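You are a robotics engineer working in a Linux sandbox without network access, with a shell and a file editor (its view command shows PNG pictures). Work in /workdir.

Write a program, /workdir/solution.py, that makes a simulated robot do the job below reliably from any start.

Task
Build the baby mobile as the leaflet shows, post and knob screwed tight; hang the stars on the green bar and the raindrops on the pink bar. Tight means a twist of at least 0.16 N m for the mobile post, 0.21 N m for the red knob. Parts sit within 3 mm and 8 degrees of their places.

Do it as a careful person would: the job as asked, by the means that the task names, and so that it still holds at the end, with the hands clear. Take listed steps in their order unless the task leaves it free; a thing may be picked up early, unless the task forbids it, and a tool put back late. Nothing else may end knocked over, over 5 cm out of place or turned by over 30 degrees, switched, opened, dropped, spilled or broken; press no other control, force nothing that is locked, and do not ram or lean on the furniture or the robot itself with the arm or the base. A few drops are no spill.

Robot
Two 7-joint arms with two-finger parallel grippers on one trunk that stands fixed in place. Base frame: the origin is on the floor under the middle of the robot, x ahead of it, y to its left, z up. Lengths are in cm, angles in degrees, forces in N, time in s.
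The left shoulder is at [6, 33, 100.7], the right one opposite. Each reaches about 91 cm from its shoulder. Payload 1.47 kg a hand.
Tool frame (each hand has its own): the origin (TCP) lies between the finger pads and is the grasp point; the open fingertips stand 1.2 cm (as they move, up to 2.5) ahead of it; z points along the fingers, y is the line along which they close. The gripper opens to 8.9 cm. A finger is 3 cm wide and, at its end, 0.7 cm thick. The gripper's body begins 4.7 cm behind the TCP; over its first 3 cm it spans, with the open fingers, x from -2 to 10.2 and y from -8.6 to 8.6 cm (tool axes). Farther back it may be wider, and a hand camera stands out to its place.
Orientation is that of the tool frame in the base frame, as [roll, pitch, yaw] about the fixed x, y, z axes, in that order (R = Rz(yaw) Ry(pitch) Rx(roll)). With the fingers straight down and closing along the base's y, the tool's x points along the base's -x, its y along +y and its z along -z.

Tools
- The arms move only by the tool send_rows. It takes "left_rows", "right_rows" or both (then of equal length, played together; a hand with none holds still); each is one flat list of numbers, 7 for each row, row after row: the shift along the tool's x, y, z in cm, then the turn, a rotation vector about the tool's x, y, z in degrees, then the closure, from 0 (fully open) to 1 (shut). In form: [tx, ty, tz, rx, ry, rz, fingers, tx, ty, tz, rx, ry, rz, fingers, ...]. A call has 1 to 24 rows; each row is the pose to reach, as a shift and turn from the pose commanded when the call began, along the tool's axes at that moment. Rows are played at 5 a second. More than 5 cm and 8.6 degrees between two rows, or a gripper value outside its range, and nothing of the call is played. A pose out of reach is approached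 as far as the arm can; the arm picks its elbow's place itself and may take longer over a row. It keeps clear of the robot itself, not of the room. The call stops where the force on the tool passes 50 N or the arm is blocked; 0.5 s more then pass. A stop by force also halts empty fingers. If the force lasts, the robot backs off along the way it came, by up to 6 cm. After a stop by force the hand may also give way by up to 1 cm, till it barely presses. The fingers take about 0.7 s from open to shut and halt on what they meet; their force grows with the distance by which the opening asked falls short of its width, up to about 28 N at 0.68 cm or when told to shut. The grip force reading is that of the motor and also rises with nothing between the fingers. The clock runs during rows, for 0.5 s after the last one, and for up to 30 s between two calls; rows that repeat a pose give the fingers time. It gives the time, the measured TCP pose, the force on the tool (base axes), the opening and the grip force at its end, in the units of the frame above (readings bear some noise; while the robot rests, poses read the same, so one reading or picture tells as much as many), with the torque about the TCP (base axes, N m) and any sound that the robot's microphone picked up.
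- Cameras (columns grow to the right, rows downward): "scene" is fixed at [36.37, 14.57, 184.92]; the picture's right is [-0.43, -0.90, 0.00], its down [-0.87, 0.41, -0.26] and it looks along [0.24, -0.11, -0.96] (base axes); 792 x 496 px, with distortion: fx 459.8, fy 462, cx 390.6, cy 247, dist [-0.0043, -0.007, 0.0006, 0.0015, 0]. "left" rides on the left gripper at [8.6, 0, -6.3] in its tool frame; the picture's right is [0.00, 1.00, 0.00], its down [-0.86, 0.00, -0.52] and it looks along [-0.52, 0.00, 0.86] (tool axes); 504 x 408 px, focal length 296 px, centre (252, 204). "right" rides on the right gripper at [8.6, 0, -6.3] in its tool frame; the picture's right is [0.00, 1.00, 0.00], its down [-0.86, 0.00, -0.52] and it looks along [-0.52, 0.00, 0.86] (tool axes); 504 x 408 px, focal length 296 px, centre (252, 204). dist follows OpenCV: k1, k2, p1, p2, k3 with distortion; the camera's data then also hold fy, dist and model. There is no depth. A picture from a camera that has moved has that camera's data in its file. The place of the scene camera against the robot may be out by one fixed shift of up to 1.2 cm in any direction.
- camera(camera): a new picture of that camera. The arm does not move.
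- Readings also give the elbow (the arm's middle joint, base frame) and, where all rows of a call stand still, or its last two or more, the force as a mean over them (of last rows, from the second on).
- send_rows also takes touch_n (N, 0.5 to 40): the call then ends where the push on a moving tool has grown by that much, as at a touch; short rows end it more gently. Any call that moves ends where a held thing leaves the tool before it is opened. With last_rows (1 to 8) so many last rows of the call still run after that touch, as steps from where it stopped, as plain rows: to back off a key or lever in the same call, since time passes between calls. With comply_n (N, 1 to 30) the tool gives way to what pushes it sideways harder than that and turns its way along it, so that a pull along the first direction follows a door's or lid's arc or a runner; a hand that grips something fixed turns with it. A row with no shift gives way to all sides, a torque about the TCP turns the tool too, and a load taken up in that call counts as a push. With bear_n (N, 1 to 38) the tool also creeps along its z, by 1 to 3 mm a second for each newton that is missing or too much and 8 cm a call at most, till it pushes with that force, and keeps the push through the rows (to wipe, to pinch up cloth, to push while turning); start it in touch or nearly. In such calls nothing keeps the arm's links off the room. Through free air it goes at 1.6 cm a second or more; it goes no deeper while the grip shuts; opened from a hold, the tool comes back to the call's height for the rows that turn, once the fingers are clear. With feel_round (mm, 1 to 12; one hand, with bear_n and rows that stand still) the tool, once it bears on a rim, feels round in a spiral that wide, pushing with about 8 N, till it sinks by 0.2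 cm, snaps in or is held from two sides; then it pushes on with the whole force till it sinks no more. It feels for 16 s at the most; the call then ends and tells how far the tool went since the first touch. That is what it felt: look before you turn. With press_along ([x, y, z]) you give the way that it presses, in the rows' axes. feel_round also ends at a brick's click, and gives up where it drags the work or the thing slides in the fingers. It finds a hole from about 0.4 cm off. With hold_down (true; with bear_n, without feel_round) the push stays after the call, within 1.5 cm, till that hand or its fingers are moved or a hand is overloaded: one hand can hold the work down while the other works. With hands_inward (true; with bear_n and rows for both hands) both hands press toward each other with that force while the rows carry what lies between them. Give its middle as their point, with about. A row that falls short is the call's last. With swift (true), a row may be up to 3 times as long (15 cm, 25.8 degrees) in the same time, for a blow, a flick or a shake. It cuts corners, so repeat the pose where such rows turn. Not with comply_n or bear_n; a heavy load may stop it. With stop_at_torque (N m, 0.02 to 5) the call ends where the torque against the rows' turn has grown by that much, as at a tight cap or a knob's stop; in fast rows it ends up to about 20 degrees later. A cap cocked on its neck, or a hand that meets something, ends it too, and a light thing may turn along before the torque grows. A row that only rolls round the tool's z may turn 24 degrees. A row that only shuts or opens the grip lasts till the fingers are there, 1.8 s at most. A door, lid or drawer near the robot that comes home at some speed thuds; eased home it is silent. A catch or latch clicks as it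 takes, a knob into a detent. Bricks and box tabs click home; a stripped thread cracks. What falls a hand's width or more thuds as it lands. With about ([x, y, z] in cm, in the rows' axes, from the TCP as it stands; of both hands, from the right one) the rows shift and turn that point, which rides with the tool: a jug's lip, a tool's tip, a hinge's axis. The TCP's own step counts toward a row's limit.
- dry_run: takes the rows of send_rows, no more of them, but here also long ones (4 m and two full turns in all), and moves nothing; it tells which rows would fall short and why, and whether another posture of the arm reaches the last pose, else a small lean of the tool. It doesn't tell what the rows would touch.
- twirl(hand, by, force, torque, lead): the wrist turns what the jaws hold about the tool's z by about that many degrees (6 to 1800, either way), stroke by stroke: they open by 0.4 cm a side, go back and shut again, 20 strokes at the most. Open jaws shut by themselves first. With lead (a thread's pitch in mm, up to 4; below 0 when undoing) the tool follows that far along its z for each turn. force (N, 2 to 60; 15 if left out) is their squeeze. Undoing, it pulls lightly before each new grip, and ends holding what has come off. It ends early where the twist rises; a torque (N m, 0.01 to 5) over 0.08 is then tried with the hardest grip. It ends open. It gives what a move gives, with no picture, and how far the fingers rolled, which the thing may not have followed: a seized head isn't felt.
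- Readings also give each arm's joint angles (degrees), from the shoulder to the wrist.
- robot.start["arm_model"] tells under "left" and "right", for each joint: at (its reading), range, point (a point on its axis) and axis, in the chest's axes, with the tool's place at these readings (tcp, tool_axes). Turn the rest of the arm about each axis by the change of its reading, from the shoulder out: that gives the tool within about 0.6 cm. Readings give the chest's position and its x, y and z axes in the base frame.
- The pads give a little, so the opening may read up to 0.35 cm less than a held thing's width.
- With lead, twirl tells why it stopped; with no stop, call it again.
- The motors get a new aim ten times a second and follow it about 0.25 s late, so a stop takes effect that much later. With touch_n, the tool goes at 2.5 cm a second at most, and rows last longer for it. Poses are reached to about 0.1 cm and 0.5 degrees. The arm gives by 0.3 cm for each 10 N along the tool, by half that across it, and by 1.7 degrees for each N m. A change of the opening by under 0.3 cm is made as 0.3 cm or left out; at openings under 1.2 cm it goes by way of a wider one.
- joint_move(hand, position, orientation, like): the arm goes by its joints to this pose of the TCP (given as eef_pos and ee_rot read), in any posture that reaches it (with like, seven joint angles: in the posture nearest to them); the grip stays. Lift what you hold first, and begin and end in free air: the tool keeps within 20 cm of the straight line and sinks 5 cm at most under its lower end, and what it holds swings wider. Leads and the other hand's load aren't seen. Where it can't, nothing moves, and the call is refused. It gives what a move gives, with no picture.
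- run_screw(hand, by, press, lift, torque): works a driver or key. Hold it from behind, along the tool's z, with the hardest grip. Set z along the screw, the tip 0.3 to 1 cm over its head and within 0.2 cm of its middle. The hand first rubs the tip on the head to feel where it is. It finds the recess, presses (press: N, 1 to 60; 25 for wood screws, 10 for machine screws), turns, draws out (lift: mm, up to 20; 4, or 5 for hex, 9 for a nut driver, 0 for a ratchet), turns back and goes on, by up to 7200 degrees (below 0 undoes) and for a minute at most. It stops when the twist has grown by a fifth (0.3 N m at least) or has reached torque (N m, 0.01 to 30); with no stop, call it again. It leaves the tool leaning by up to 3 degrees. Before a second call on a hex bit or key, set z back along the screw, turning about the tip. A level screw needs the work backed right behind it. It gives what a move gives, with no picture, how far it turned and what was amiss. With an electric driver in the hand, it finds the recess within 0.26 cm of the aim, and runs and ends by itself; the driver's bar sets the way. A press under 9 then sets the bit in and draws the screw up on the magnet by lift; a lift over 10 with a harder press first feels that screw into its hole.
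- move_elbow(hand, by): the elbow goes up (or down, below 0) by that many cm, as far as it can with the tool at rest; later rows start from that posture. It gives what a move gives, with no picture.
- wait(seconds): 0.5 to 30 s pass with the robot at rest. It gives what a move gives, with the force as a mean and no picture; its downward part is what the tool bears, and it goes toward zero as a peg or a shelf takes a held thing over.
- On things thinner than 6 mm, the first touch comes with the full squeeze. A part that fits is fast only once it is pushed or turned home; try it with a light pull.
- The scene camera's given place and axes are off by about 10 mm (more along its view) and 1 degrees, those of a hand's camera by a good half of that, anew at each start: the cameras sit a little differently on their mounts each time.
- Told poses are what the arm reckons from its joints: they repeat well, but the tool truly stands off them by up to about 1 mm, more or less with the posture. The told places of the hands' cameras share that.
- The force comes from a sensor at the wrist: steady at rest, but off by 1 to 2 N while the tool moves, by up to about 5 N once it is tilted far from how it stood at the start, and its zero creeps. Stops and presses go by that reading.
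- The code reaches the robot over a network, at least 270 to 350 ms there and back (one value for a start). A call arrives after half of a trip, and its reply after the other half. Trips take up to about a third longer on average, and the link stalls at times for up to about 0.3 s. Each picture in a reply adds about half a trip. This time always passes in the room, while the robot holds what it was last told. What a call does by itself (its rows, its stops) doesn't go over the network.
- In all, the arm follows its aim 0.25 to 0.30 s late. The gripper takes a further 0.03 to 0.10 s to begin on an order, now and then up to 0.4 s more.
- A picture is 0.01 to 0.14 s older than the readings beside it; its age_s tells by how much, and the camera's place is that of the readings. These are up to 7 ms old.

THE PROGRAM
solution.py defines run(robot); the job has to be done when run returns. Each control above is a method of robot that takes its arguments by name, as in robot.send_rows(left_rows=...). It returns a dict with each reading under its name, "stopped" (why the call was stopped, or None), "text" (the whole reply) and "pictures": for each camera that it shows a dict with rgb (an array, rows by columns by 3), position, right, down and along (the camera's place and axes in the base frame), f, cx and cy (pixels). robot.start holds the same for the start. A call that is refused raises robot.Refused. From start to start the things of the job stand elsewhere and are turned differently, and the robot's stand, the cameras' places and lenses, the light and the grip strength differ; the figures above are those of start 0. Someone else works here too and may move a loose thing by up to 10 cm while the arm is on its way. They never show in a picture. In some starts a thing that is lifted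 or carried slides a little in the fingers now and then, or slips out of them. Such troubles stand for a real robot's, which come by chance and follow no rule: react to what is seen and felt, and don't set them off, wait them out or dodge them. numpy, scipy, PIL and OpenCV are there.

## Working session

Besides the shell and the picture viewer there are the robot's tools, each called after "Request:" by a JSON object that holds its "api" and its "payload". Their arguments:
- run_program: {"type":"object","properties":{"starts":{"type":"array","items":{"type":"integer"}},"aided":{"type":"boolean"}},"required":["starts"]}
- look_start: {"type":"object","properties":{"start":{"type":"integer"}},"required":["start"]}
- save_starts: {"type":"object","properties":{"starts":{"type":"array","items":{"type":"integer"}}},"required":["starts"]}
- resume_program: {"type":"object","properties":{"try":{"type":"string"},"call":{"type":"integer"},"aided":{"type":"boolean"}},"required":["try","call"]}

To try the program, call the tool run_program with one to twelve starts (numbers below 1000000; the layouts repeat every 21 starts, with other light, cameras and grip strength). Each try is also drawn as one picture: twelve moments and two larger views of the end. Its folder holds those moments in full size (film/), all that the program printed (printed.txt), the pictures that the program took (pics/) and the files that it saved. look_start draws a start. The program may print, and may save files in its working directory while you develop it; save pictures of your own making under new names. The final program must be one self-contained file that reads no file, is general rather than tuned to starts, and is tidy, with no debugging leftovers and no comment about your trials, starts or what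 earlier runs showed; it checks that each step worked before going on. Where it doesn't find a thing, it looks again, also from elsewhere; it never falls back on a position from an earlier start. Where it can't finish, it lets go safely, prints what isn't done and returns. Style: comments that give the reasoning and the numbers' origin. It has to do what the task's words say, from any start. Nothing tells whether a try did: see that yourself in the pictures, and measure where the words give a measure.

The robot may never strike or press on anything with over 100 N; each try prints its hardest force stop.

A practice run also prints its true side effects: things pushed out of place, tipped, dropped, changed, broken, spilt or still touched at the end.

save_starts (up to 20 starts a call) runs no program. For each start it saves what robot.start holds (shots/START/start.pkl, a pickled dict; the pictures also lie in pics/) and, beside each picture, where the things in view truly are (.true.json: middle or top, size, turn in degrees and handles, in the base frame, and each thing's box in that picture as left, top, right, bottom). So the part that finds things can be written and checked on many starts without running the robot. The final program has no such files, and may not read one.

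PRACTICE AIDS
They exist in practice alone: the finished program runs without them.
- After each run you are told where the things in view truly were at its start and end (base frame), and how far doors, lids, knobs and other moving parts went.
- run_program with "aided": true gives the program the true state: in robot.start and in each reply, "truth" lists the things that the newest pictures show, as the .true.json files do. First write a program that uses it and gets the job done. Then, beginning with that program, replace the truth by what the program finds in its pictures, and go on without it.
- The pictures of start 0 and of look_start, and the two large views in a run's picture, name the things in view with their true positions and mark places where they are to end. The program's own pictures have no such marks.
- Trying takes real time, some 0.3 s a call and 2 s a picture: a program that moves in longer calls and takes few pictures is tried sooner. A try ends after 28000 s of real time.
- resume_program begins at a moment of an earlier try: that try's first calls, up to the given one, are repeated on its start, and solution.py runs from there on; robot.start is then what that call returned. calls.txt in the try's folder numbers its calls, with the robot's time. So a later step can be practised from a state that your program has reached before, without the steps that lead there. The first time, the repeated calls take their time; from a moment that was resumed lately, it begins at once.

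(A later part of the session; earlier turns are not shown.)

```bash
cd /workdir; cat m/2_vision.py
```

```text
# ---------------------------------------------------------------- pictures

# Hue (middle, half-width) and the saturation at which a colour starts and is sure, once the table
# has been balanced to grey. Pink is washed out to pale lilac where the light glances off it.
HUES = {'wood': (34, 13, 0.22, 0.38), 'yellow': (50, 9, 0.30, 0.50), 'green': (120, 30, 0.15, 0.35),
        'blue': (205, 20, 0.22, 0.42), 'pink': (325, 26, 0.08, 0.25), 'red': (2, 11, 0.35, 0.58)}


def tint(colour, rgb):
    """How much each pixel looks like that colour, from 0 to 1; the table is (1, 1, 1)."""
    hue, saturation, value = np.moveaxis(cv2.cvtColor(rgb, cv2.COLOR_RGB2HSV), -1, 0)
    if colour in HUES:
        middle, width, faint, sure = HUES[colour]
        return (ramp(np.abs(wrap(hue - middle)), width + 5, width - 3)
                * ramp(saturation, faint, sure) * ramp(value, 0.1, 0.25))
    if colour == 'ink':
        return ramp(saturation, 0.25, 0.45)
    if colour == 'black':
        return ramp(value, 0.7, 0.3)
    if colour == 'grey':
        return ramp(saturation, 0.2, 0.1) * ramp(value, 0.3, 0.5) * ramp(value, 1.45, 1.25)
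    # Upright paper catches less light than the white drum's top.
    return ramp(saturation, 0.3, 0.2) * ramp(value, 1.03, 1.2 if colour == 'paper' else 1.4)


def in_work_area(points, nearest=40, farthest=115, spread=72):
    """Whether points lie in the sector ahead of the robot where its table can be."""
    distance = norm(points[..., :2])
    return (distance > nearest) & (distance < farthest) & (np.abs(heading(points)) < spread)


class Camera:
    """A camera's pose in the frame that carries it: as told, and a correction that is fitted."""

    def __init__(self, picture, carrier=np.eye(4)):
        self.told = inverse(carrier) @ frame(picture['along'], picture['right'], picture['position'])
        self.error = np.eye(4)


class View:
    """One picture, with the pose of the tool that took it and that tool's fingers."""

    def __init__(self, picture, camera, tool=np.eye(4), fingers=()):
        self.camera, self.tool, self.fingers = camera, tool, list(fingers)
        self.matrix = np.array([[picture['f'], 0, picture['cx'] - 0.5],
                                [0, picture.get('fy', picture['f']), picture['cy'] - 0.5], [0, 0, 1]])
        self.rgb = picture['rgb'].astype(np.float32)
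        if 'dist' in picture:
            self.rgb = cv2.undistort(self.rgb, self.matrix, np.asarray(picture['dist']))
        self.size = np.array(self.rgb.shape[1::-1])
        self.rgb /= np.float32(self.table_colour())

    def without_fingers(self):
        view = copy.copy(self)
        view.fingers = []
        return view

    def table_colour(self):
        """The grey table shows this picture's colour cast and exposure."""
        pixels = np.mgrid[:self.size[0]:4, :self.size[1]:4].reshape(2, -1).T
        rays, eye = self.rays(pixels) @ self.pose[:3, :3].T, place(self.pose)
        spots = eye + rays * ((TABLE - eye[2]) / np.minimum(rays[:, 2:], -1e-3))
        on_table = in_work_area(spots, 58, 95, 55)
        colours = self.rgb[pixels[:, 1], pixels[:, 0]][on_table if on_table.mean() > 0.1 else ...]
        colours = np.vstack([colours[colours.min(1) > 45], (128, 128, 128)])
        hues, cast = colours / colours.mean(1, keepdims=True), np.ones(3)
        for spread in (0.25, 0.12, 0.06):
            distance = norm(hues - cast)
            grey = distance <= max(spread, distance.min())
            cast = np.median(hues[grey], 0)
        return cast * np.median(colours[grey].mean(1))

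    @property
    def pose(self):
        return self.tool @ self.camera.told @ self.camera.error

    def pixels(self, local):
        """Pixels of points in the camera's frame; those behind it land outside the picture."""
        scaled = local / np.maximum(local[..., 2:], 1e-3)
        return np.where(local[..., 2:] > 1, (scaled @ self.matrix.T)[..., :2], -1e4)

    def project(self, points):
        return self.pixels(carry(inverse(self.pose), points))

    def rays(self, pixels):
        """Rays in the camera's frame, each of depth 1."""
        return np.c_[pixels, np.ones(len(pixels))] @ inverse(self.matrix).T

    def inside(self, pixels, border=5):
        return ((pixels > border) & (pixels < self.size - 1 - border)).all(-1)

    def sample(self, layer, points):
        """A layer's values at the points' pixels; zero outside the picture."""
        column, row = np.moveaxis(np.clip(self.project(points) + 1.5, 0, self.size + 1).astype(int), -1, 0)
        return np.pad(layer, 1)[row, column]

    def uncovered(self, bodies):
        """1 for the pixels that show neither these bodies nor the fingers."""
        layer = np.ones(self.rgb.shape[:2], np.float32)
        for body in (*bodies, *self.fingers):
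            for piece in body.shape.pieces:
                local = carry(inverse(self.pose) @ body.seen_from(self), piece.corners)
                if local[:, 2].max() > 1.5:
                    pixels = self.pixels(np.maximum(local, (-np.inf, -np.inf, 1.5)))
                    cv2.fillConvexPoly(layer, cv2.convexHull(np.int32(pixels + 0.5)), 0)
        return layer

    def cast(self, pixels, bodies):
        """Depth and colour of the first piece along each pixel's ray."""
        rays = self.rays(pixels)
        depth, colour = np.full(len(rays), np.inf), np.full(len(rays), '', 'U8')
        for body in (*bodies, *self.fingers):
            to_body = inverse(body.seen_from(self)) @ self.pose
            eye, ways = place(to_body), rays @ to_body[:3, :3].T
            lines = unit(ways)

            def passing(solid):
                offset = solid.centre - eye
                return np.flatnonzero(offset @ offset - (lines @ offset) ** 2 < solid.radius ** 2)

            for piece in body.shape.pieces if len(passing(body.shape)) else ():
                near = passing(piece)
                slope = ways[near] @ piece.planes[:, :3].T + 1e-12
                reach = -(piece.planes[:, :3] @ eye + piece.planes[:, 3]) / slope
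                enter = np.where(slope < 0, reach, 0).max(1)
                hit = (enter < np.where(slope > 0, reach, np.inf).min(1)) & (enter < depth[near])
                depth[near[hit]], colour[near[hit]] = enter[hit], piece.colour
        return depth, colour


# ---------------------------------------------------------------- fitting outlines to edges

class Outline:
    """Points of a body's outline that a view should show, each with the colours on its two sides."""

    def __init__(self, view, body, others):
        self.view, self.body = view, body
        edges, colours = body.shape.edges, body.shape.edge_colours
        eye = np.r_[place(inverse(body.seen_from(view)) @ view.pose), 1]
        rim = ((edges[:, 9:13] @ eye > 0) != (edges[:, 13:17] @ eye > 0)) & (colours != 'mask')
        self.edges, inner = edges[rim], colours[rim]
        local, pixels, normals = self.projected()
        keep = np.flatnonzero(view.inside(pixels))
        keep = keep[thin(np.c_[pixels[keep], np.round(normals[keep]) * 2.5], 2.5)]
        depth, outer = view.cast(pixels[keep] + 1.5 * normals[keep], [body, *others])
        shown = (depth > local[keep, 2] - 0.3) & (outer != inner[keep]) & (outer != 'mask')
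        self.edges, self.inner, self.outer = self.edges[keep[shown]], inner[keep[shown]], outer[shown]

    def projected(self):
        """The points in the camera's frame, their pixels, and their outward normals in the picture."""
        pose = inverse(self.view.pose) @ self.body.seen_from(self.view)
        local = carry(pose, self.edges[:, :3])
        across = np.cross(local, self.edges[:, 3:6] @ pose[:3, :3].T)
        across *= np.sign(np.sum(across * (local - carry(pose, self.edges[:, 6:9])), 1))[:, None]
        return local, self.view.pixels(local), unit(across[:, :2])

    def search(self, reach):
        """Looks for each point's edge within reach (cm) along its normal.

        Returns the points, normals, offsets in pixels, and how convincing each edge is (0 to 1).
        """
        local, pixels, normals = self.projected()
        step = np.maximum(reach * self.view.matrix[0, 0] / np.maximum(local[:, 2], 1) / 12, 0.5)
        along = np.arange(-16, 17) * step[:, None]
        spots = (pixels[:, None] + along[..., None] * normals[:, None]).astype(np.float32)
        rgb = cv2.remap(self.view.rgb, spots[..., 0], spots[..., 1], cv2.INTER_LINEAR,
                        borderMode=cv2.BORDER_REPLICATE)
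        # Shading darkens a part's side and the table at its foot, so hue tells more than brightness.
        hues = 1.5 * rgb / (rgb.mean(-1, keepdims=True) + 0.5)
        signal = np.where(np.isin(self.inner, list(HUES))[:, None, None], hues, rgb)
        change = norm(signal[:, 5:-3] - signal[:, 3:-5])
        # The right edge has the part's colour on its inner side only; a hole, on its outer side.
        fits = np.full(change.shape, 0.7)
        for colour in {*self.inner, *self.outer} & {*HUES, 'white', 'paper', 'black'}:
            score = tint(colour, rgb)
            drop = score[:, :-8] - score[:, 8:]
            fits[self.inner == colour] = drop[self.inner == colour]
            mouth = (self.inner == 'hole') & (self.outer == colour)
            fits[mouth] = 0.5 - 0.5 * drop[mouth]
        merit = np.sqrt(change) * (np.maximum(fits, 0) + 0.15)
        best = (merit * (1 - 0.5 * np.linspace(-1, 1, 25) ** 2)).argmax(1)
        rows = np.arange(len(best))
        window = np.clip(best[:, None] + np.arange(-2, 3), 0, 24)
        weights = change[rows[:, None], window] ** 4 + 1e-12
        offset = ((weights * window).sum(1) / weights.sum(1) - 12) * step
        return local, normals, offset, ramp(merit[rows, best], 0.05, 0.25)


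class Fit(namedtuple('Fit', 'body good bad')):
    """A fitted body, and how many of its outline points do and do not lie on an edge."""

    @property
    def support(self):
        return self.good / (self.good + self.bad + 5)

    @property
    def worth(self):
        """For comparing fits of one thing: few misses tell more than many hits."""
        return self.good ** 0.5 * self.support ** 3


# How far a pose may well be off: three shifts, and three turns about the body's middle.
FIXED = (1e-4,) * 6
LEVEL = (1, 1, 1e-4, 1e-4, 1e-4, 15)  # on the table, as it lay before
LYING = (1, 1, 0.1, 0.7, 0.7, 15)     # on the table
LEANING = (1.5, 1.5, 1, 12, 12, 15)   # on some other part
GRIPPED = (0.6, 0.1, 0.5, 2, 8, 2)    # between the pads, in the tool's axes
STANDING = (1, 1, 0.1, 0.3, 0.3, 10)  # the mobile
UPRIGHT = (1, 1, 0.3, 0.3, 0.3, 1)    # a screw on its stud


def fit(bodies, slacks, views, others=(), reaches=(1.2, 0.6, 0.3, 0.15), camera=None):
    """Moves the bodies' outlines onto the edges in the views, by robust least squares.

    Returns a Fit for each body and leaves the given ones as they are. A camera that is given
    has its error fitted too.
    """
    first, bodies = bodies, [body.at(body.pose) for body in bodies]
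    slack = np.r_[np.ravel(slacks), (0.6, 0.6, 0.6, 0.7, 0.7, 0.7) if camera else FIXED]
    for reach in reaches:
        outlines = [(k, Outline(view, body, [b for b in (*bodies, *others) if b is not body]))
                    for k, body in enumerate(bodies) for view in views]
        for _ in range(3):
            pairs = [(b.middle - a.middle, b.pose @ inverse(a.pose)) for a, b in zip(first, bodies)]
            error = camera.error if camera else np.eye(4)
            moved = np.concatenate([np.r_[offset, rotation_vector(turned)]
                                    for offset, turned in pairs + [(place(error), error)]])
            matrix, vector = np.diag(slack ** -2.0), -moved / slack ** 2
            good, bad = np.zeros((2, len(bodies)))
            for k, outline in outlines:
                if not len(outline.edges):
                    continue
                view, body = outline.view, bodies[k]
                local, normals, offset, merit = outline.search(reach)
                scale = view.matrix[0, 0] / np.maximum(local[:, 2], 1)
                pull = np.c_[normals, -np.sum(normals * local[:, :2], 1) / local[:, 2]] * scale[:, None]
                to_camera = inverse(view.pose) @ body.seen_from(view) @ inverse(body.pose)
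                lever = local - carry(to_camera, body.middle[None])
                rows = np.zeros((len(local), len(slack)))
                rows[:, 6 * k:6 * k + 3] = pull @ to_camera[:3, :3]
                rows[:, 6 * k + 3:6 * k + 6] = np.radians(np.cross(lever, pull) @ to_camera[:3, :3])
                rows[:, -6:] = -np.c_[pull, np.radians(np.cross(local, pull))]
                # Neighbouring points share their errors, so each counts as if it were 2 px off.
                spread = 0.7 + 0.35 * reach * scale
                weight = merit / (1 + (offset / spread) ** 2) ** 2 / (1.3 + spread) ** 2
                matrix += rows.T @ (rows * weight[:, None])
                vector += rows.T @ (offset * weight)
                agree = merit * ramp(np.abs(offset) - 0.04 * scale, 2.0, 1.0)
                good[k] += agree.sum()
                bad[k] += (1 - agree).sum()
            steps = np.linalg.solve(matrix, vector).reshape(-1, 6)
            for body, step in zip(bodies, steps):
                body.pose = shift(step[:3]) @ swing(body.pose, body.middle, step[3:])
            if camera:
                camera.error = camera.error @ shift(steps[-1, :3]) @ turn(steps[-1, 3:])
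    return [Fit(*values) for values in zip(bodies, good, bad)]


def refit(body, views, others, reaches=(1.2, 0.6, 0.3, 0.15)):
    """Fits a loose body flat on the table, or on something else if the edges clearly say so."""
    flat = body.laid_flat()
    result, = fit([flat], [LYING], views, others, reaches)
    if result.support < 0.9 and abs(flat.middle[2] - body.middle[2]) > 0.2:
        raised, = fit([body], [LYING], views, others, reaches)
        result = raised if raised.worth > 1.1 * result.worth else result
    if result.support < 0.9 and len(views) > 1:
        leaning, = fit([body], [LEANING], views, others, (2.0, *reaches))
        if leaning.worth > 1.25 * result.worth and leaning.support > 0.7 and leaning.body.height > -0.25:
            return leaning
    return result


# ---------------------------------------------------------------- finding things

def probes(shape, rest):
    """Points on the top of a resting shape, and points on the table around it."""
    skin = carry(rest, np.vstack([0.85 * p.skin + 0.15 * p.centre for p in shape.pieces
                                  if p.colour == shape.colour]))
    inner = skin[skin[:, 2] > 0.3 * skin[:, 2].max()]
    footprint = carry(rest, shape.skin) * (X + Y)
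    cell = max(0.7, shape.radius / 8)
    around = grid(shape.radius + 2 * cell, 0.4)
    outer = around[np.abs(cKDTree(footprint).query(around)[0] - 1.3 * cell) < 0.2]
    return inner[thin(inner, cell)], outer[thin(outer, 1.5 * cell)] + 0.5 * Z


def guesses(view, shape, others, spots):
    """(score, pose) for ways the shape may lie on the spots: its colour on it, grey round it."""
    shown = view.uncovered(others)
    own, grey = tint(shape.colour, view.rgb) * shown, tint('grey', view.rgb) * shown
    spots = spots[thin(spots, max(0.6, shape.radius / 12))]
    found = []
    for rest in shape.rests:
        inner, outer = probes(shape, rest)
        cross = carry(rest, shape.centre[None]) + 0.9 * np.array([X, Y, -X, -Y, 0 * Z])
        ring = carry(SPINS, np.array([(shape.radius + 1.5) * X]))[:, 0]
        near = spots[view.sample(own, spots[:, None] + cross).max(1) > 0.3]
        near = near[view.sample(grey, near[:, None] + ring).mean(1) > 0.12]
        upright = len(shape.twins) > 2 and abs(rest[2, 2]) > 0.9
        yaws = turns(Z, [0] if upright else np.arange(0, 360, np.clip(100 / shape.radius, 6, 30)))
        scores = np.array([
            view.sample(1.5 * own - 0.5 * shown, near[:, None] + carry(yaw, inner)).mean(1)
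            + view.sample(0.5 * grey - own, near[:, None] + carry(yaw, outer)).mean(1) for yaw in yaws])
        for _ in range(2 if len(near) else 0):
            j, i = np.unravel_index(scores.argmax(), scores.shape)
            found.append((scores[j, i], shift(near[i]) @ yaws[j] @ rest))
            scores[np.ix_(yaws[:, 0, :2] @ yaws[j, 0, :2] > 0, norm(near - near[i]) < shape.radius)] = -1
    return found


def leaflet_guesses(view, shape, others, spots):
    """Its paper is as pale as the robot's arms, so the leaflet is known by its printed pictures."""
    def on_sheet(*rows):  # (height, places across), read off a picture of it
        return np.array([(x, (z - 0.3) * LEAN, z) for z, xs in rows for x in xs])

    printed = on_sheet((19, (-17, -13)), (12.6, (-15, -5, 5, 15)), (9.7, (-15, -5, 5, 15)),
                       (6.3, (-10,)), (4.2, (9, 11)), (2.3, (-10,)))
    blank = on_sheet((2, (-19, -15, -4, 0, 4, 16, 19)), (5.5, (-19, -15, -4, 16, 19)))
    paper, grey = tint('paper', view.rgb) * view.uncovered(others), tint('grey', view.rgb)
    ink = cv2.dilate(tint('ink', view.rgb), np.ones((5, 5), np.uint8))
    spots = spots[thin(spots, 1.0)]
    spots = spots[view.sample(paper, spots + 3 * Z) > 0.2]
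    if not len(spots):
        return []
    poses = (shift(spots)[:, None] @ turns(Z, range(-160, -10, 3))).reshape(-1, 4, 4)
    scores = (view.sample(ink, carry(poses, printed)).mean(1)
              * view.sample(paper * (1 - ink), carry(poses, blank)).mean(1)
              * view.sample(grey, carry(poses, np.outer(range(-18, 19, 6), X) - 2 * Y)).mean(1))
    return [(scores.max() ** (1 / 3), poses[scores.argmax()])]


def locate(body, views, others, spots):
    """The best Fit of the body on any of the spots, or None if it is not in the views."""
    guess = leaflet_guesses if body.shape is LEAFLET else guesses
    found = [each for view in views for each in guess(view, body.shape, others, spots)]
    found.sort(key=lambda each: -each[0])
    best, most, rests = None, 0, []
    reaches = (max(1.2, body.shape.radius / 8), 1.0, 0.5, 0.15)
    for score, pose in found:
        rests.append(body.shape.rest_of(pose))
        if score > max(0.3, 0.6 * found[0][0]) and rests.count(rests[-1]) <= 3:
            result = refit(body.at(pose), views, others, reaches)
            # Some rests differ only in a hole or notch; the usual one wins unless the edges object.
            worth = result.worth * score ** 0.5 * (1 if rests[-1] else 1.1)
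            if result.support > 0.45 and worth > most:
                best, most = result, worth
    return best


def table_sides(view, points):
    """Half-planes (a, b, c), with a x + b y + c < 0 on the table that the points rest on.

    Its top measures 130 x 72 cm. Each pair of sides is tried at every place round the points, and
    only what lies between all the well-marked pairs counts as table.
    """
    rgb = cv2.GaussianBlur(view.rgb, (0, 0), 0.8)

    def pairs(normal, width):
        along, across = points @ normal, points @ np.cross(Z, normal)
        offsets = np.arange(along.max() - width, along.min(), 0.4)
        line = np.outer(np.linspace(across.min(), across.max(), 60), np.cross(Z, normal)) + TABLE * Z
        marks = np.zeros(len(offsets))
        for side, outward in ((offsets, -0.8), (offsets + width, 0.8)) if len(offsets) else ():
            inner, outer, deep = (np.dstack([view.sample(rgb[..., c], line + np.outer(side + step, normal)[:, None])
                                             for c in range(3)]) for step in (-outward, outward, -4 * outward))
            step = norm(inner - outer) - norm(inner - deep)  # the table itself is plain
            marks += (ramp(step, 0.02, 0.2) * tint('grey', inner) * outer.any(-1)).mean(1)
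        return [(mark, [np.r_[-normal[:2], offset], np.r_[normal[:2], -offset - width]])
                for mark, offset in zip(marks, offsets)]

    def well_marked(found):
        best = max(mark for mark, _ in found)
        return np.vstack([sides for mark, sides in found if mark >= 0.9 * best - 0.08])

    long_sides = well_marked([pair for yaw in range(-60, 61) for pair in pairs(toward(yaw), 72)])
    return np.vstack([long_sides, well_marked(pairs(toward(heading(long_sides[1::2].mean(0)) + 90), 130))])
```

```bash
cd /workdir; cat m/3_arm.py
```

```text
# ---------------------------------------------------------------- arm kinematics

class Chain:
    """One arm's joints, in degrees, from the model that the robot gives at the start."""

    def __init__(self, start, side):
        model = start['arm_model'][side]
        chest, tool = shift(start['chest position']), shift(model['tcp'])
        chest[:3, :3] = np.transpose(start['chest axes'])
        tool[:3, :3] = np.transpose(model['tool_axes'])
        self.tool = chest @ frame(tool[:3, 2], tool[:3, 0], place(tool))
        self.at, self.range = np.array(model['at']), np.array(model['range'])
        self.points = carry(chest, np.array(model['point']))
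        self.axes = unit(np.array(model['axis']) @ chest[:3, :3].T)
        # With all joints at zero the arm stands straight up in the x-z plane.
        upright, points, axes = (part[0] for part in self.forward(np.zeros((1, 7))))
        self.shoulder = points[0]
        self.signs = np.sign(axes @ (Y + Z))
        links = np.diff(points[[0, 3, 4]], axis=0)
        self.lengths, self.slants = norm(links), np.arctan2(links[:, 0], links[:, 2])
        self.wrist_side, _, self.wrist_back = np.abs(place(upright) - points[4])

    def forward(self, joints):
        """Tool poses, joint points and joint axes for a stack of joint angles."""
        steps = turn(((joints - self.at)[..., None] * self.axes).reshape(-1, 3)).reshape(-1, 7, 4, 4)
        steps[..., :3, 3] = self.points - np.einsum('njab,jb->nja', steps[..., :3, :3], self.points)
        for j in range(1, 7):
            steps[:, j] = steps[:, j - 1] @ steps[:, j]
        points = np.einsum('njab,jb->nja', steps[..., :3, :3], self.points) + place(steps)
        return steps[:, 6] @ self.tool, points, np.einsum('njab,jb->nja', steps[..., :3, :3], self.axes)

    def solve(self, poses):
        """Elbow-up joint angles for a stack of tool poses, and their strain (inf: out of reach)."""
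        up, down = self.branch(poses, 1), self.branch(poses, -1)
        better = down[1] < up[1]
        return np.where(better[:, None], down[0], up[0]), np.where(better, down[1], up[1])

    def branch(self, poses, bend):
        """The wrist sits to the forearm's side of the tool's axis, so the two are found in turns."""
        along, (upper, fore) = poses[:, :3, 2], self.lengths
        back = place(poses) - self.wrist_back * along - self.shoulder
        forearm = unit(back) - 0.4 * Z
        for _ in range(6):
            side = -bend * unit(forearm - along * np.sum(forearm * along, 1, keepdims=True))
            wrist = back + self.wrist_side * side
            out, span = unit(wrist * (X + Y)), norm(wrist)
            elbow = np.arccos(np.clip((span ** 2 - upper ** 2 - fore ** 2) / (2 * upper * fore), -1, 1))
            lean = (np.arctan2(norm(wrist[:, :2]), wrist[:, 2])
                    - np.arctan2(fore * np.sin(elbow), upper + fore * np.cos(elbow)))
            dip = (lean + elbow - self.slants[1])[:, None]
            before, forearm = forearm, out * np.sin(dip) + Z * np.cos(dip)
        hinge = np.cross(along, side)

        def roll(a, b, axis):
            return np.arctan2(np.sum(np.cross(a, b) * axis, 1), np.sum(a * b, 1))

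        joints = np.degrees(np.column_stack([
            np.arctan2(out[:, 1], out[:, 0]), lean - self.slants[0], 0 * lean,
            elbow + self.slants[0] - self.slants[1], roll(np.cross(Z, out), hinge, forearm),
            roll(forearm, along, hinge), roll(-side, poses[:, :3, 0], along)])) * self.signs
        room = np.minimum(joints - self.range[:, 0], self.range[:, 1] - joints).min(1)
        elbow, wrist_turn, wrist_bend = np.degrees(elbow), np.abs(joints[:, 4]), np.abs(joints[:, 5])
        reached = (elbow > 12) & (room > 12) & (wrist_turn < 135) & (norm(forearm - before) < 0.02)
        # A straight elbow or wrist leaves the arm no way to make small corrections.
        strain = (2 * ramp(elbow, 40, 10) ** 2 + ramp(room, 40, 10) + ramp(wrist_bend, 35, 10)
                  + (wrist_turn / 110) ** 2 + (joints[:, 6] / 220) ** 2 + 0.5 * (bend < 0))
        return joints, np.where(reached, strain, np.inf)

    def follow(self, poses, joints):
        """The joint angles by which the robot will track these rows, or None if it cannot.

        Like its controller, this takes the least joint motion from each row to the next.
        """
        path = []
        for pose in poses:
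            before = joints
            for _ in range(8):
                now, points, axes = (part[0] for part in self.forward(joints[None]))
                error = np.r_[(place(pose) - place(now)) / 30,
                              np.radians(rotation_vector(pose @ inverse(now)))]
                if norm(error) < 2e-3:
                    break
                jacobian = np.vstack([np.cross(axes, place(now) - points).T / 30, axes.T])
                joints = joints + np.degrees(
                    jacobian.T @ np.linalg.solve(jacobian @ jacobian.T + 1e-3 * np.eye(6), error))
            room = np.minimum(joints - self.range[:, 0], self.range[:, 1] - joints).min()
            if norm(error) > 4e-3 or room < 2 or np.abs(joints - before).max() > 25:
                return None
            path.append(joints)

    def links(self, joints):
        """Balls along the forearm and wrist, for a stack of joint angles."""
        points = self.forward(joints)[1]
        share = np.linspace(0, 1, 5)[:, None]
        return points[:, 3, None] * (1 - share) + points[:, 4, None] * share, np.full(5, 6.0)


def straight(start, goal, step=3.0, step_angle=7.0):
    """Rows along a straight line, with no more than these steps between them."""
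    offset, vector = place(goal) - place(start), rotation_vector(goal @ inverse(start))
    count = int(max(norm(offset) / step, norm(vector) / step_angle)) + 1
    share = np.arange(1, count + 1)[:, None] / count
    poses = turn(share * vector) @ start
    poses[:, :3, 3] = place(start) + share * offset
    return poses


class Room:
    """What must not be touched: the table's plane and the skins of the given bodies."""

    FAR = 4.0  # larger gaps are all as good

    def __init__(self, bodies):
        points = [carry(b.pose, b.shape.skin) for b in bodies] + [np.zeros((1, 3))]
        self.tree = cKDTree(np.vstack(points))

    def gap(self, centres, radii, table=True):
        """For each set of balls, its least distance from anything."""
        distance = self.tree.query(centres, distance_upper_bound=np.max(radii) + self.FAR)[0]
        if table:
            distance = np.minimum(distance, centres[..., 2] - TABLE)
        return np.minimum((distance - radii).min(-1), self.FAR)

    def hand_gap(self, poses, gap, table=True):
        balls = hand_balls(gap)
        return self.gap(carry(poses, balls[:, :3]), balls[:, 3], table)

    def body_gap(self, poses, shape, table=True):
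        return self.gap(carry(poses, shape.skin[thin(shape.skin, 0.9)]), 0, table)


# ---------------------------------------------------------------- moving an arm

SPARE = 1.3  # how much wider than a part the fingers open


class Arm:
    """Moves one arm and keeps its latest readings."""

    def __init__(self, robot, side):
        self.robot, self.side = robot, side
        self.chain = Chain(robot.start, side)
        self.outward = np.sign(self.chain.shoulder[1])
        self.closure, self.held, self.parked = 0.0, None, False
        self.gripped = self.first_seen = None  # the held part's pose at first: as aimed, as fitted
        self.missed = []  # poses that it did not get to
        self.random = np.random.default_rng(0)
        self.read(robot.start)
        self.camera = Camera(robot.start['pictures'][side], self.pose)

    def read(self, reply):
        def reading(name):
            return np.array(reply[f'{self.side}_{name}'], float)

        self.pose = shift(reading('eef_pos'))
        self.pose[:3, :3] = Rotation.from_euler('xyz', reading('ee_rot'), degrees=True).as_matrix()
        self.joints, self.gap = reading('joint angles'), float(reading('finger_gap'))
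        self.force, self.torque = reading('contact_force'), reading('torque')

    def rest(self):
        self.read(self.robot.wait(seconds=0.5))

    def look(self):
        """A View from the hand, taken at rest so that picture and reading agree."""
        self.rest()
        picture = self.robot.camera(camera=self.side)['pictures'][self.side]
        fingers = [Body('finger', shape, shift((0, side * self.gap / 2, fingertip(self.gap))), self)
                   for shape, side in zip(FINGERS, (-1, 1))]
        return View(picture, self.camera, self.pose, fingers)

    def send(self, poses, **options):
        """Plays the poses as rows; tells why it stopped, if it did.

        Rows count from the measured pose, so each call also makes up for the last one's error.
        """
        for first in range(0, len(poses), 24):
            steps = inverse(self.pose) @ np.array(poses[first:first + 24])
            rows = np.c_[place(steps), rotation_vector(steps), np.full(len(steps), self.closure)]
            reply = self.robot.send_rows(**{self.side + '_rows': rows.ravel().tolist()}, **options)
            self.read(reply)
            if self.held and self.gap < 0.3:
                lost = self.unload()
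                lost.sure = False
                raise Trouble(f'the {lost.name} slipped out of the fingers')
            if reply['stopped']:
                return reply['stopped']
        return None

    def play(self, poses):
        self.parked = False
        stopped = self.send(poses)
        if stopped or norm(place(self.pose) - place(poses[-1])) > 1.0:
            self.missed.append(poses[-1])
            raise Trouble(f'the {self.side} arm did not arrive: {stopped or "out of reach"}')

    def line(self, goal, step=3.0, step_angle=7.0):
        self.play(straight(self.pose, goal, step, step_angle))

    def settle(self, goal):
        """Goes to a near pose as exactly as the readings can tell."""
        for _ in range(3):
            self.line(goal, 1.5, 5)
            if alike(goal, self.pose, 0.035, 0.16):
                break

    def feel(self, goal, step=0.2, force=3.0):
        """Goes slowly toward the goal; True if it touched something on the way."""
        return bool(self.send(straight(self.pose, goal, step, 2), touch_n=force))

    def approach(self, goal):
        """Brings the empty fingers to a part, ready to stop should they meet something."""
        if not self.feel(goal, 0.4, 5):
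            self.settle(goal)
        elif norm(place(goal) - place(self.pose)) > 0.4:
            self.missed.append(goal)
            raise Trouble(f'the {self.side} fingers met something')

    def fingers(self, gap):
        closure = float(np.clip(1 - gap / OPEN, 0, 1))
        if abs(closure - self.closure) > 0.01:
            self.closure = closure
            self.send([self.pose])

    def grip(self, width):
        """Shuts the fingers; True if they stop at that width. The pads give by up to 0.35 cm."""
        self.fingers(0)
        return -0.5 < self.gap - width < 0.3

    def let_go(self, back):
        """Opens a little and draws the fingers back along their length."""
        if self.closure == 1:
            self.fingers(self.gap + SPARE)
        self.line(self.pose @ shift(-back * Z), 1.5)

    def unload(self):
        """Books the held body as lying where it is now."""
        body, self.held = self.held, None
        body.pose, body.holder = self.pose @ body.pose, None
        return body

    def upright(self, point, roll):
        """The tool pointing down at the point, rolled clockwise from the middle of the last joint."""
        pose = frame(-Z, point - self.chain.shoulder, point)
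        return pose @ turn((roll + self.outward * self.chain.solve(pose[None])[0][0, 6]) * Z)

    def roll_to(self, goal, angle):
        """Rolls the empty hand by that angle about its own axis, and ends at the goal."""
        self.play(goal @ turns(Z, np.linspace(-angle, 0, int(abs(angle) / 20) + 2)))
        self.settle(goal)

    def clearance(self, room, poses, joints):
        """The least distance of hand, forearm and load from anything, for each pose."""
        gaps = np.minimum(room.hand_gap(poses, self.gap), room.gap(*self.chain.links(joints)))
        if self.held:
            gaps = np.minimum(gaps, room.body_gap(poses @ self.held.pose, self.held.shape))
        # The arm's own column stands under its shoulder; the hand is about 12 cm in radius.
        return np.minimum(gaps, norm((place(poses) - self.chain.shoulder)[:, :2]) - 22)

    def rows_along(self, corners):
        """Evenly spaced rows, and their joint angles, along a polyline of joint angles."""
        joints = np.vstack([np.linspace(a, b, int(np.abs(b - a).max() / 2) + 2)
                            for a, b in zip(corners, corners[1:])])
        poses = self.chain.forward(joints)[0]
        steps = inverse(poses[:-1]) @ poses[1:]
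        size = np.maximum(norm(place(steps)) / (3.0 if self.held else 4.0),
                          norm(rotation_vector(steps)) / 7.5)
        length = np.r_[0, np.cumsum(size)]
        marks = np.linspace(0, length[-1], int(length[-1]) + 2)
        joints = np.column_stack([np.interp(marks, length, column) for column in joints.T])
        return self.chain.forward(joints)[0], joints

    def doorways(self, pose, joints, count):
        """Joint angles at the pose or, ever more often, at a pose 10 cm back from it or over it."""
        ways = (Z, -pose[:3, 2], unit((self.chain.shoulder - place(pose)) * (X + Y)))
        paths = (self.chain.follow(straight(pose, shift(10 * way) @ pose), joints) for way in ways)
        ends = np.array([joints] + [path[-1] for path in paths if path is not None])
        far = self.random.random(count) < np.linspace(-0.2, 2, count)
        return ends[far * self.random.integers(len(ends), size=count), None]

    def route(self, goal, room, hazard):
        """Rows to the goal that keep clear of the room, or None.

        It tries the straight way in joint space, then ever longer detours over random corners.
        hazard(points) is the price of carrying the load along those points.
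        """
        (end,), (strain,) = self.chain.solve(goal[None])
        if strain == np.inf:
            return None
        start, count = self.joints, 600
        first, last = self.doorways(self.pose, start, count), self.doorways(goal, end, count)
        share = self.random.choice((0, 0.15, 0.35), (count, 2, 1)) * [[1], [-1]] + [[0], [1]]
        detour = self.random.normal((0, -14, 0, 6, 0, 0, 0), (14, 14, 0, 18, 0, 10, 0), (count, 2, 7))
        detour[..., 5] -= detour[..., 1] + detour[..., 3]  # the wrist keeps the tool's pitch
        detour *= (2.5 * np.linspace(0, 1, count) ** 1.3)[:, None, None]
        middle = np.clip(first + share * (last - first) + detour, *(self.chain.range + (8, -8)).T)
        corners = np.concatenate([0 * first + start, first, middle, last, 0 * last + end], 1)
        halves = corners.repeat(2, 1)
        halves = (halves[:, 1:] + halves[:, :-1]) / 2
        points = place(self.chain.forward(halves.reshape(-1, 7))[0]).reshape(count, -1, 3)
        price = norm(np.diff(points, axis=1)).sum(1) + 0.1 * norm(np.diff(corners, axis=1)).sum(1)
        if self.held:
            price += hazard(points)
        at_ends = self.clearance(room, np.array([self.pose, goal]), np.array([start, end]))
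        for margin in (2.5, 1.2):  # the arm cuts corners by about 1 cm
            for way in corners[np.argsort(price)]:
                poses, joints = self.rows_along(way)
                poses[-1] = goal
                gone = np.r_[0, np.cumsum(norm(np.diff(place(poses), axis=0)))]
                need = np.minimum(margin, np.minimum(at_ends[0] + gone / 8,
                                                     at_ends[1] + (gone[-1] - gone) / 8) - 0.25)
                if (self.clearance(room, poses, joints) < need).any():
                    continue
                joints = self.chain.follow(poses, start)
                if joints is not None and room.gap(*self.chain.links(joints)).min() > 0.5:
                    return poses[1:]
        return None

    def strain(self, poses):
        """The price of each pose for this arm; poses like one that it has missed cost more."""
        strain = self.chain.solve(poses)[1]
        for missed in self.missed:
            parallel = norm((poses - missed)[:, :3, :3]).max(1) < 0.4
            strain += 3 * (parallel & (norm(place(poses) - place(missed)) < 12))
        return strain

    def park(self):
        """Also takes the elbow-up posture that all plans assume; rows slowly drift away from it."""
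        joints = self.chain.solve(self.parking[None])[0][0]
        if np.abs(joints - self.joints).max() > 8:
            angles = Rotation.from_matrix(self.parking[:3, :3]).as_euler('xyz', degrees=True)
            self.read(self.robot.joint_move(hand=self.side, position=place(self.parking).tolist(),
                                            orientation=angles.tolist(), like=joints.tolist()))
        self.parked = True

    @property
    def parking(self):
        """Beside the work, high over the table, the camera facing away from the robot."""
        return frame(-Z, X + 0.4 * self.outward * Y, self.chain.shoulder + (27, 12 * self.outward, 3))
```

```bash
cd /workdir; cat m/4_bench.py
```

```text
# ---------------------------------------------------------------- knowing where things are

SPOTS = grid(115, 0.6)[in_work_area(grid(115, 0.6))] + TABLE * Z
CLOSE = 0.55  # the share of an outline that has to lie on edges for a fit to be believed


class Bench:
    """The two arms, and what is known about the things on the table."""

    def __init__(self, robot):
        self.robot = robot
        self.arms = [Arm(robot, 'left'), Arm(robot, 'right')]
        self.scene_camera = Camera(robot.start['pictures']['scene'])
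        self.leaflet, self.mobile = Body('leaflet', LEAFLET), Body('foot', FOOT)
        self.post, self.drum, self.knob = Body('post', POST), Body('drum', DRUM), Body('knob', KNOB)
        self.green, self.pink = Body('green bar', GREEN), Body('pink bar', PINK)
        # Large things come first, so that small ones are not sought in their colours.
        self.bodies = [self.leaflet, self.mobile, self.green, self.pink, self.post,
                       Body('star', STAR), Body('star', STAR), Body('raindrop', RAINDROP),
                       Body('raindrop', RAINDROP), self.knob, self.drum]
        self.table = None

    def others(self, *bodies):
        return [b for b in self.bodies if b.pose is not None and not b.holder and b not in bodies]

    def hiding(self, body):
        """All that may hide the body from a hand's camera."""
        return self.others(body) + [a.held for a in self.arms if a.held and a.held is not body]

    def off_table(self, points):
        """How far points are outside the part of the table that is known to be there."""
        return (points[..., :2] @ self.table[:, :2].T + self.table[:, 2]).max(-1)

    def nearest_arm(self, point):
        return min(self.arms, key=lambda arm: level_distance(arm.chain.shoulder, point))

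    # ------------------------------------------------------------ going places

    def go(self, arm, goal):
        """Moves an arm clear of everything, once the other one is out of its way."""
        for other in self.arms:
            if other is not arm:
                self.park(other)
        self.travel(arm, goal)

    def travel(self, arm, goal):
        # A part that is dropped beyond the table's edge is lost for good.
        rows = arm.route(goal, Room(self.others()),
                         lambda points: np.maximum(self.off_table(points), 0).sum(1))
        if rows is None:
            arm.missed.append(goal)
            raise Trouble(f'the {arm.side} arm has no free way')
        arm.play(rows)
        if abs(arm.joints[2]) > 25:  # the elbow has swung out on the way
            arm.read(self.robot.move_elbow(hand=arm.side, by=15))

    def park(self, arm):
        if not arm.parked:
            self.travel(arm, arm.parking)
            arm.park()

    # ------------------------------------------------------------ looking

    def scene(self):
        return View(self.robot.camera(camera='scene')['pictures']['scene'], self.scene_camera)

    def sought(self, body, views, others, near=None, reach=15):
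        """The best Fit of the body near a point or anywhere, or None."""
        spots = SPOTS if near is None else SPOTS[level_distance(SPOTS, near) < reach]
        if body is not self.mobile:
            if self.mobile.pose is not None:  # it may have fallen on the foot
                spots = spots + np.outer(level_distance(spots, place(self.mobile.pose)) < 6.5, 2.4 * Z)
            return locate(body, views, others, spots)
        result = locate(Body('foot', FOOT), views, others, spots)
        if result is None or body.shape is FOOT:
            return result
        return self.turned(shift(place(result.body.pose) - place(body.pose)) @ body.pose, views, others)

    def turned(self, pose, views, others):
        """The best Fit of the mobile at this place, whichever way its bars point by now."""
        yaws = [0] if self.green in self.bodies else range(-90, 90, 15)
        return max((fit([self.mobile.at(each)], [STANDING], views, others, (2, 1, 0.5, 0.15))[0]
                    for each in pose @ turns(Z, yaws)), key=lambda each: each.worth)

    def believe(self, body, result, sure=True):
        """Takes over a fitted pose: for sure if the edges support it, else only as a hint."""
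        if result is None or sure and result.support < CLOSE:
            return False
        body.pose, body.sure = result.body.pose, sure
        if body is self.mobile:
            body.pose = frame(Z, body.pose[:3, 0], place(body.pose) * (X + Y) + TABLE * Z)
        return True

    def survey(self):
        """Finds everything, and learns how the three cameras really sit."""
        for arm in self.arms:
            arm.park()
            arm.fingers(OPEN)
        scene = self.scene()
        for body in self.bodies:
            self.believe(body, self.sought(body, [scene], self.others(body)), sure=False)
        views = [view for arm in self.arms for view in self.calibrate(arm)]
        for body in self.bodies[1:]:
            near = None if body.pose is None else body.middle
            nearest = views if near is None else sorted(
                views, key=lambda view: level_distance(place(view.tool), near))[:4]
            seen = [b for b in self.others(body) if b.sure or b is self.leaflet]
            self.believe(body, self.sought(body, nearest, seen, near, 7))
        seen = [body for body in self.bodies if body.sure]
        if len(seen) < 5:
            raise Trouble('too few parts are in sight')
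        fit(seen, [FIXED] * len(seen), [scene], (), (4, 3, 2, 1.2, 0.6, 0.3), self.scene_camera)
        if not any(self.believe(self.leaflet, self.sought(self.leaflet, each, seen), sure=False)
                   for each in ([scene], views)):
            raise Trouble('the leaflet is not in sight')
        base = carry(self.leaflet.pose, np.array([(x, y, 0) for x in (-19, 19) for y in (2, 17)]))
        self.table = table_sides(scene, np.vstack([base, *(body.middle for body in seen)]))

    def calibrate(self, arm):
        """Four views from one spot, a quarter roll apart.

        The camera's error turns with the hand while the parts stay put, so the fit can tell the
        two apart. The fingers, whose place is known, tie the camera to the tool.
        """
        middles = np.array([b.middle for b in self.others(self.leaflet)] + [65 * X])
        out = middles[np.argsort(level_distance(middles, arm.chain.shoulder))[:5]].mean(0)
        out = (out - arm.chain.shoulder) * (X + Y)
        spot = arm.chain.shoulder * (X + Y) + unit(out) * min(norm(out), 56) + (TABLE + 24) * Z
        self.go(arm, arm.upright(spot, -135))
        views = [arm.look()]
        for _ in range(3):
            arm.roll_to(arm.pose @ turn(90 * Z), 90)
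            views.append(arm.look())
        fingers, bare = views[0].fingers, [view.without_fingers() for view in views]
        fit(fingers, [FIXED] * 2, bare, (), (1.6, 1.2, 0.6, 0.3, 0.15), arm.camera)
        seen = []
        for body in self.others(self.leaflet):
            result = self.sought(body, views, seen + [b for b in self.others() if b is self.leaflet],
                                 body.middle, 7)
            seen += [result.body] if result else []
        slacks = [LEANING if body.shape is POST else LYING for body in seen]
        fit(seen + fingers, slacks + [FIXED] * 2, bare, camera=arm.camera)
        return views

    def refresh(self, view, *apart):
        """Checks that the things in view are where they were; someone may have moved one."""
        for body in self.others(*apart):
            if not view.inside(view.project(body.middle[None]))[0]:
                continue
            result, = fit([body], [LEVEL], [view], self.hiding(body), (0.6, 0.3, 0.15))
            if result.support > CLOSE or result.bad < 40 or body is self.leaflet:
                continue
            if not self.believe(body, self.sought(body, [view], self.hiding(body), body.middle)):
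                self.believe(body, self.sought(body, [self.scene()], self.others(body), body.middle),
                             sure=False)

    def sight(self, body, views):
        """Measures a loose body in close views; it is sought round its place if it is not there."""
        result = refit(body, views, self.hiding(body))
        if result.support < 0.8:  # it may even have moved between the views
            again = self.sought(body, views[-1:], self.hiding(body), body.middle)
            if again and again.support > result.support + 0.1:
                result = again
        if not self.believe(body, result):
            body.sure = False
            raise Trouble(f'the {body.name} is not where it was')

    def inspect(self, point):
        """Views of the point from two sides, by the nearer hand."""
        arm = self.nearest_arm(point)
        out = unit((point - arm.chain.shoulder) * (X + Y))
        ways = np.vstack([frame(out * np.sin(tilt) - Z * np.cos(tilt), out) @ turns(Z, range(0, 360, 30))
                          for tilt in np.radians((0, 20, 40))])
        rays = carry(ways @ arm.camera.told, np.outer((28, 36, 48), Z))
        poses = (shift(point - rays) @ ways[:, None]).reshape(-1, 4, 4)
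        lines = point - place(poses @ arm.camera.told)
        # While the place of the post or of the mobile is in doubt, the hand stays above their height.
        lowest = TABLE + (12 if self.post.sure and self.mobile.sure else 31)
        free = (Room(self.others()).hand_gap(poses, arm.gap) > 3) & (place(poses)[:, 2] > lowest)
        prices = np.where(free, arm.strain(poses) + norm(lines) / 15, np.inf)
        views = []
        for _ in range(2):
            best = prices.argmin()
            if prices[best] < np.inf:
                self.go(arm, poses[best])
                views.append(arm.look())
                prices += 3 * ramp(angle_between(lines, lines[best]), 45, 0)
        return views

    def find(self, body):
        """Looks from the scene camera, where the body was last, then all over the table."""
        for arm in self.arms:
            self.park(arm)
        hint = self.sought(body, [self.scene()], self.others(body))
        points = [b.middle for b in (hint and hint.body, body) if b and b.pose is not None]
        points = [point * (X + Y) + TABLE * Z for point in points]
        self.believe(body, hint, sure=False)
        points += [spot for spot in grid(100, 25) + TABLE * Z if self.off_table(spot) < 12]
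        for point in points:
            views = self.inspect(point)
            others = self.others(body)
            results = [self.sought(body, views, others)] if views else []
            if views and level_distance(point, place(self.mobile.pose)) < 25:
                results += self.perched(body, views)
            if self.believe(body, max(filter(None, results), key=lambda r: r.worth, default=None)):
                return
        raise Trouble(f'the {body.name} is nowhere to be seen')

    def perched(self, body, views):
        """Fits of the body on the mobile, where it may have landed on or over its place."""
        yaws = range(-90, 90, 15) if body in (self.green, self.pink) else [0]
        return [fit([body.at(self.mobile.pose @ shift(height * Z) @ seat @ yaw)], [LEANING], views,
                    self.others(body))[0]
                for seat in PLACES.get(body.shape, ()) for height in (0, 1.2) for yaw in turns(Z, yaws)]
```

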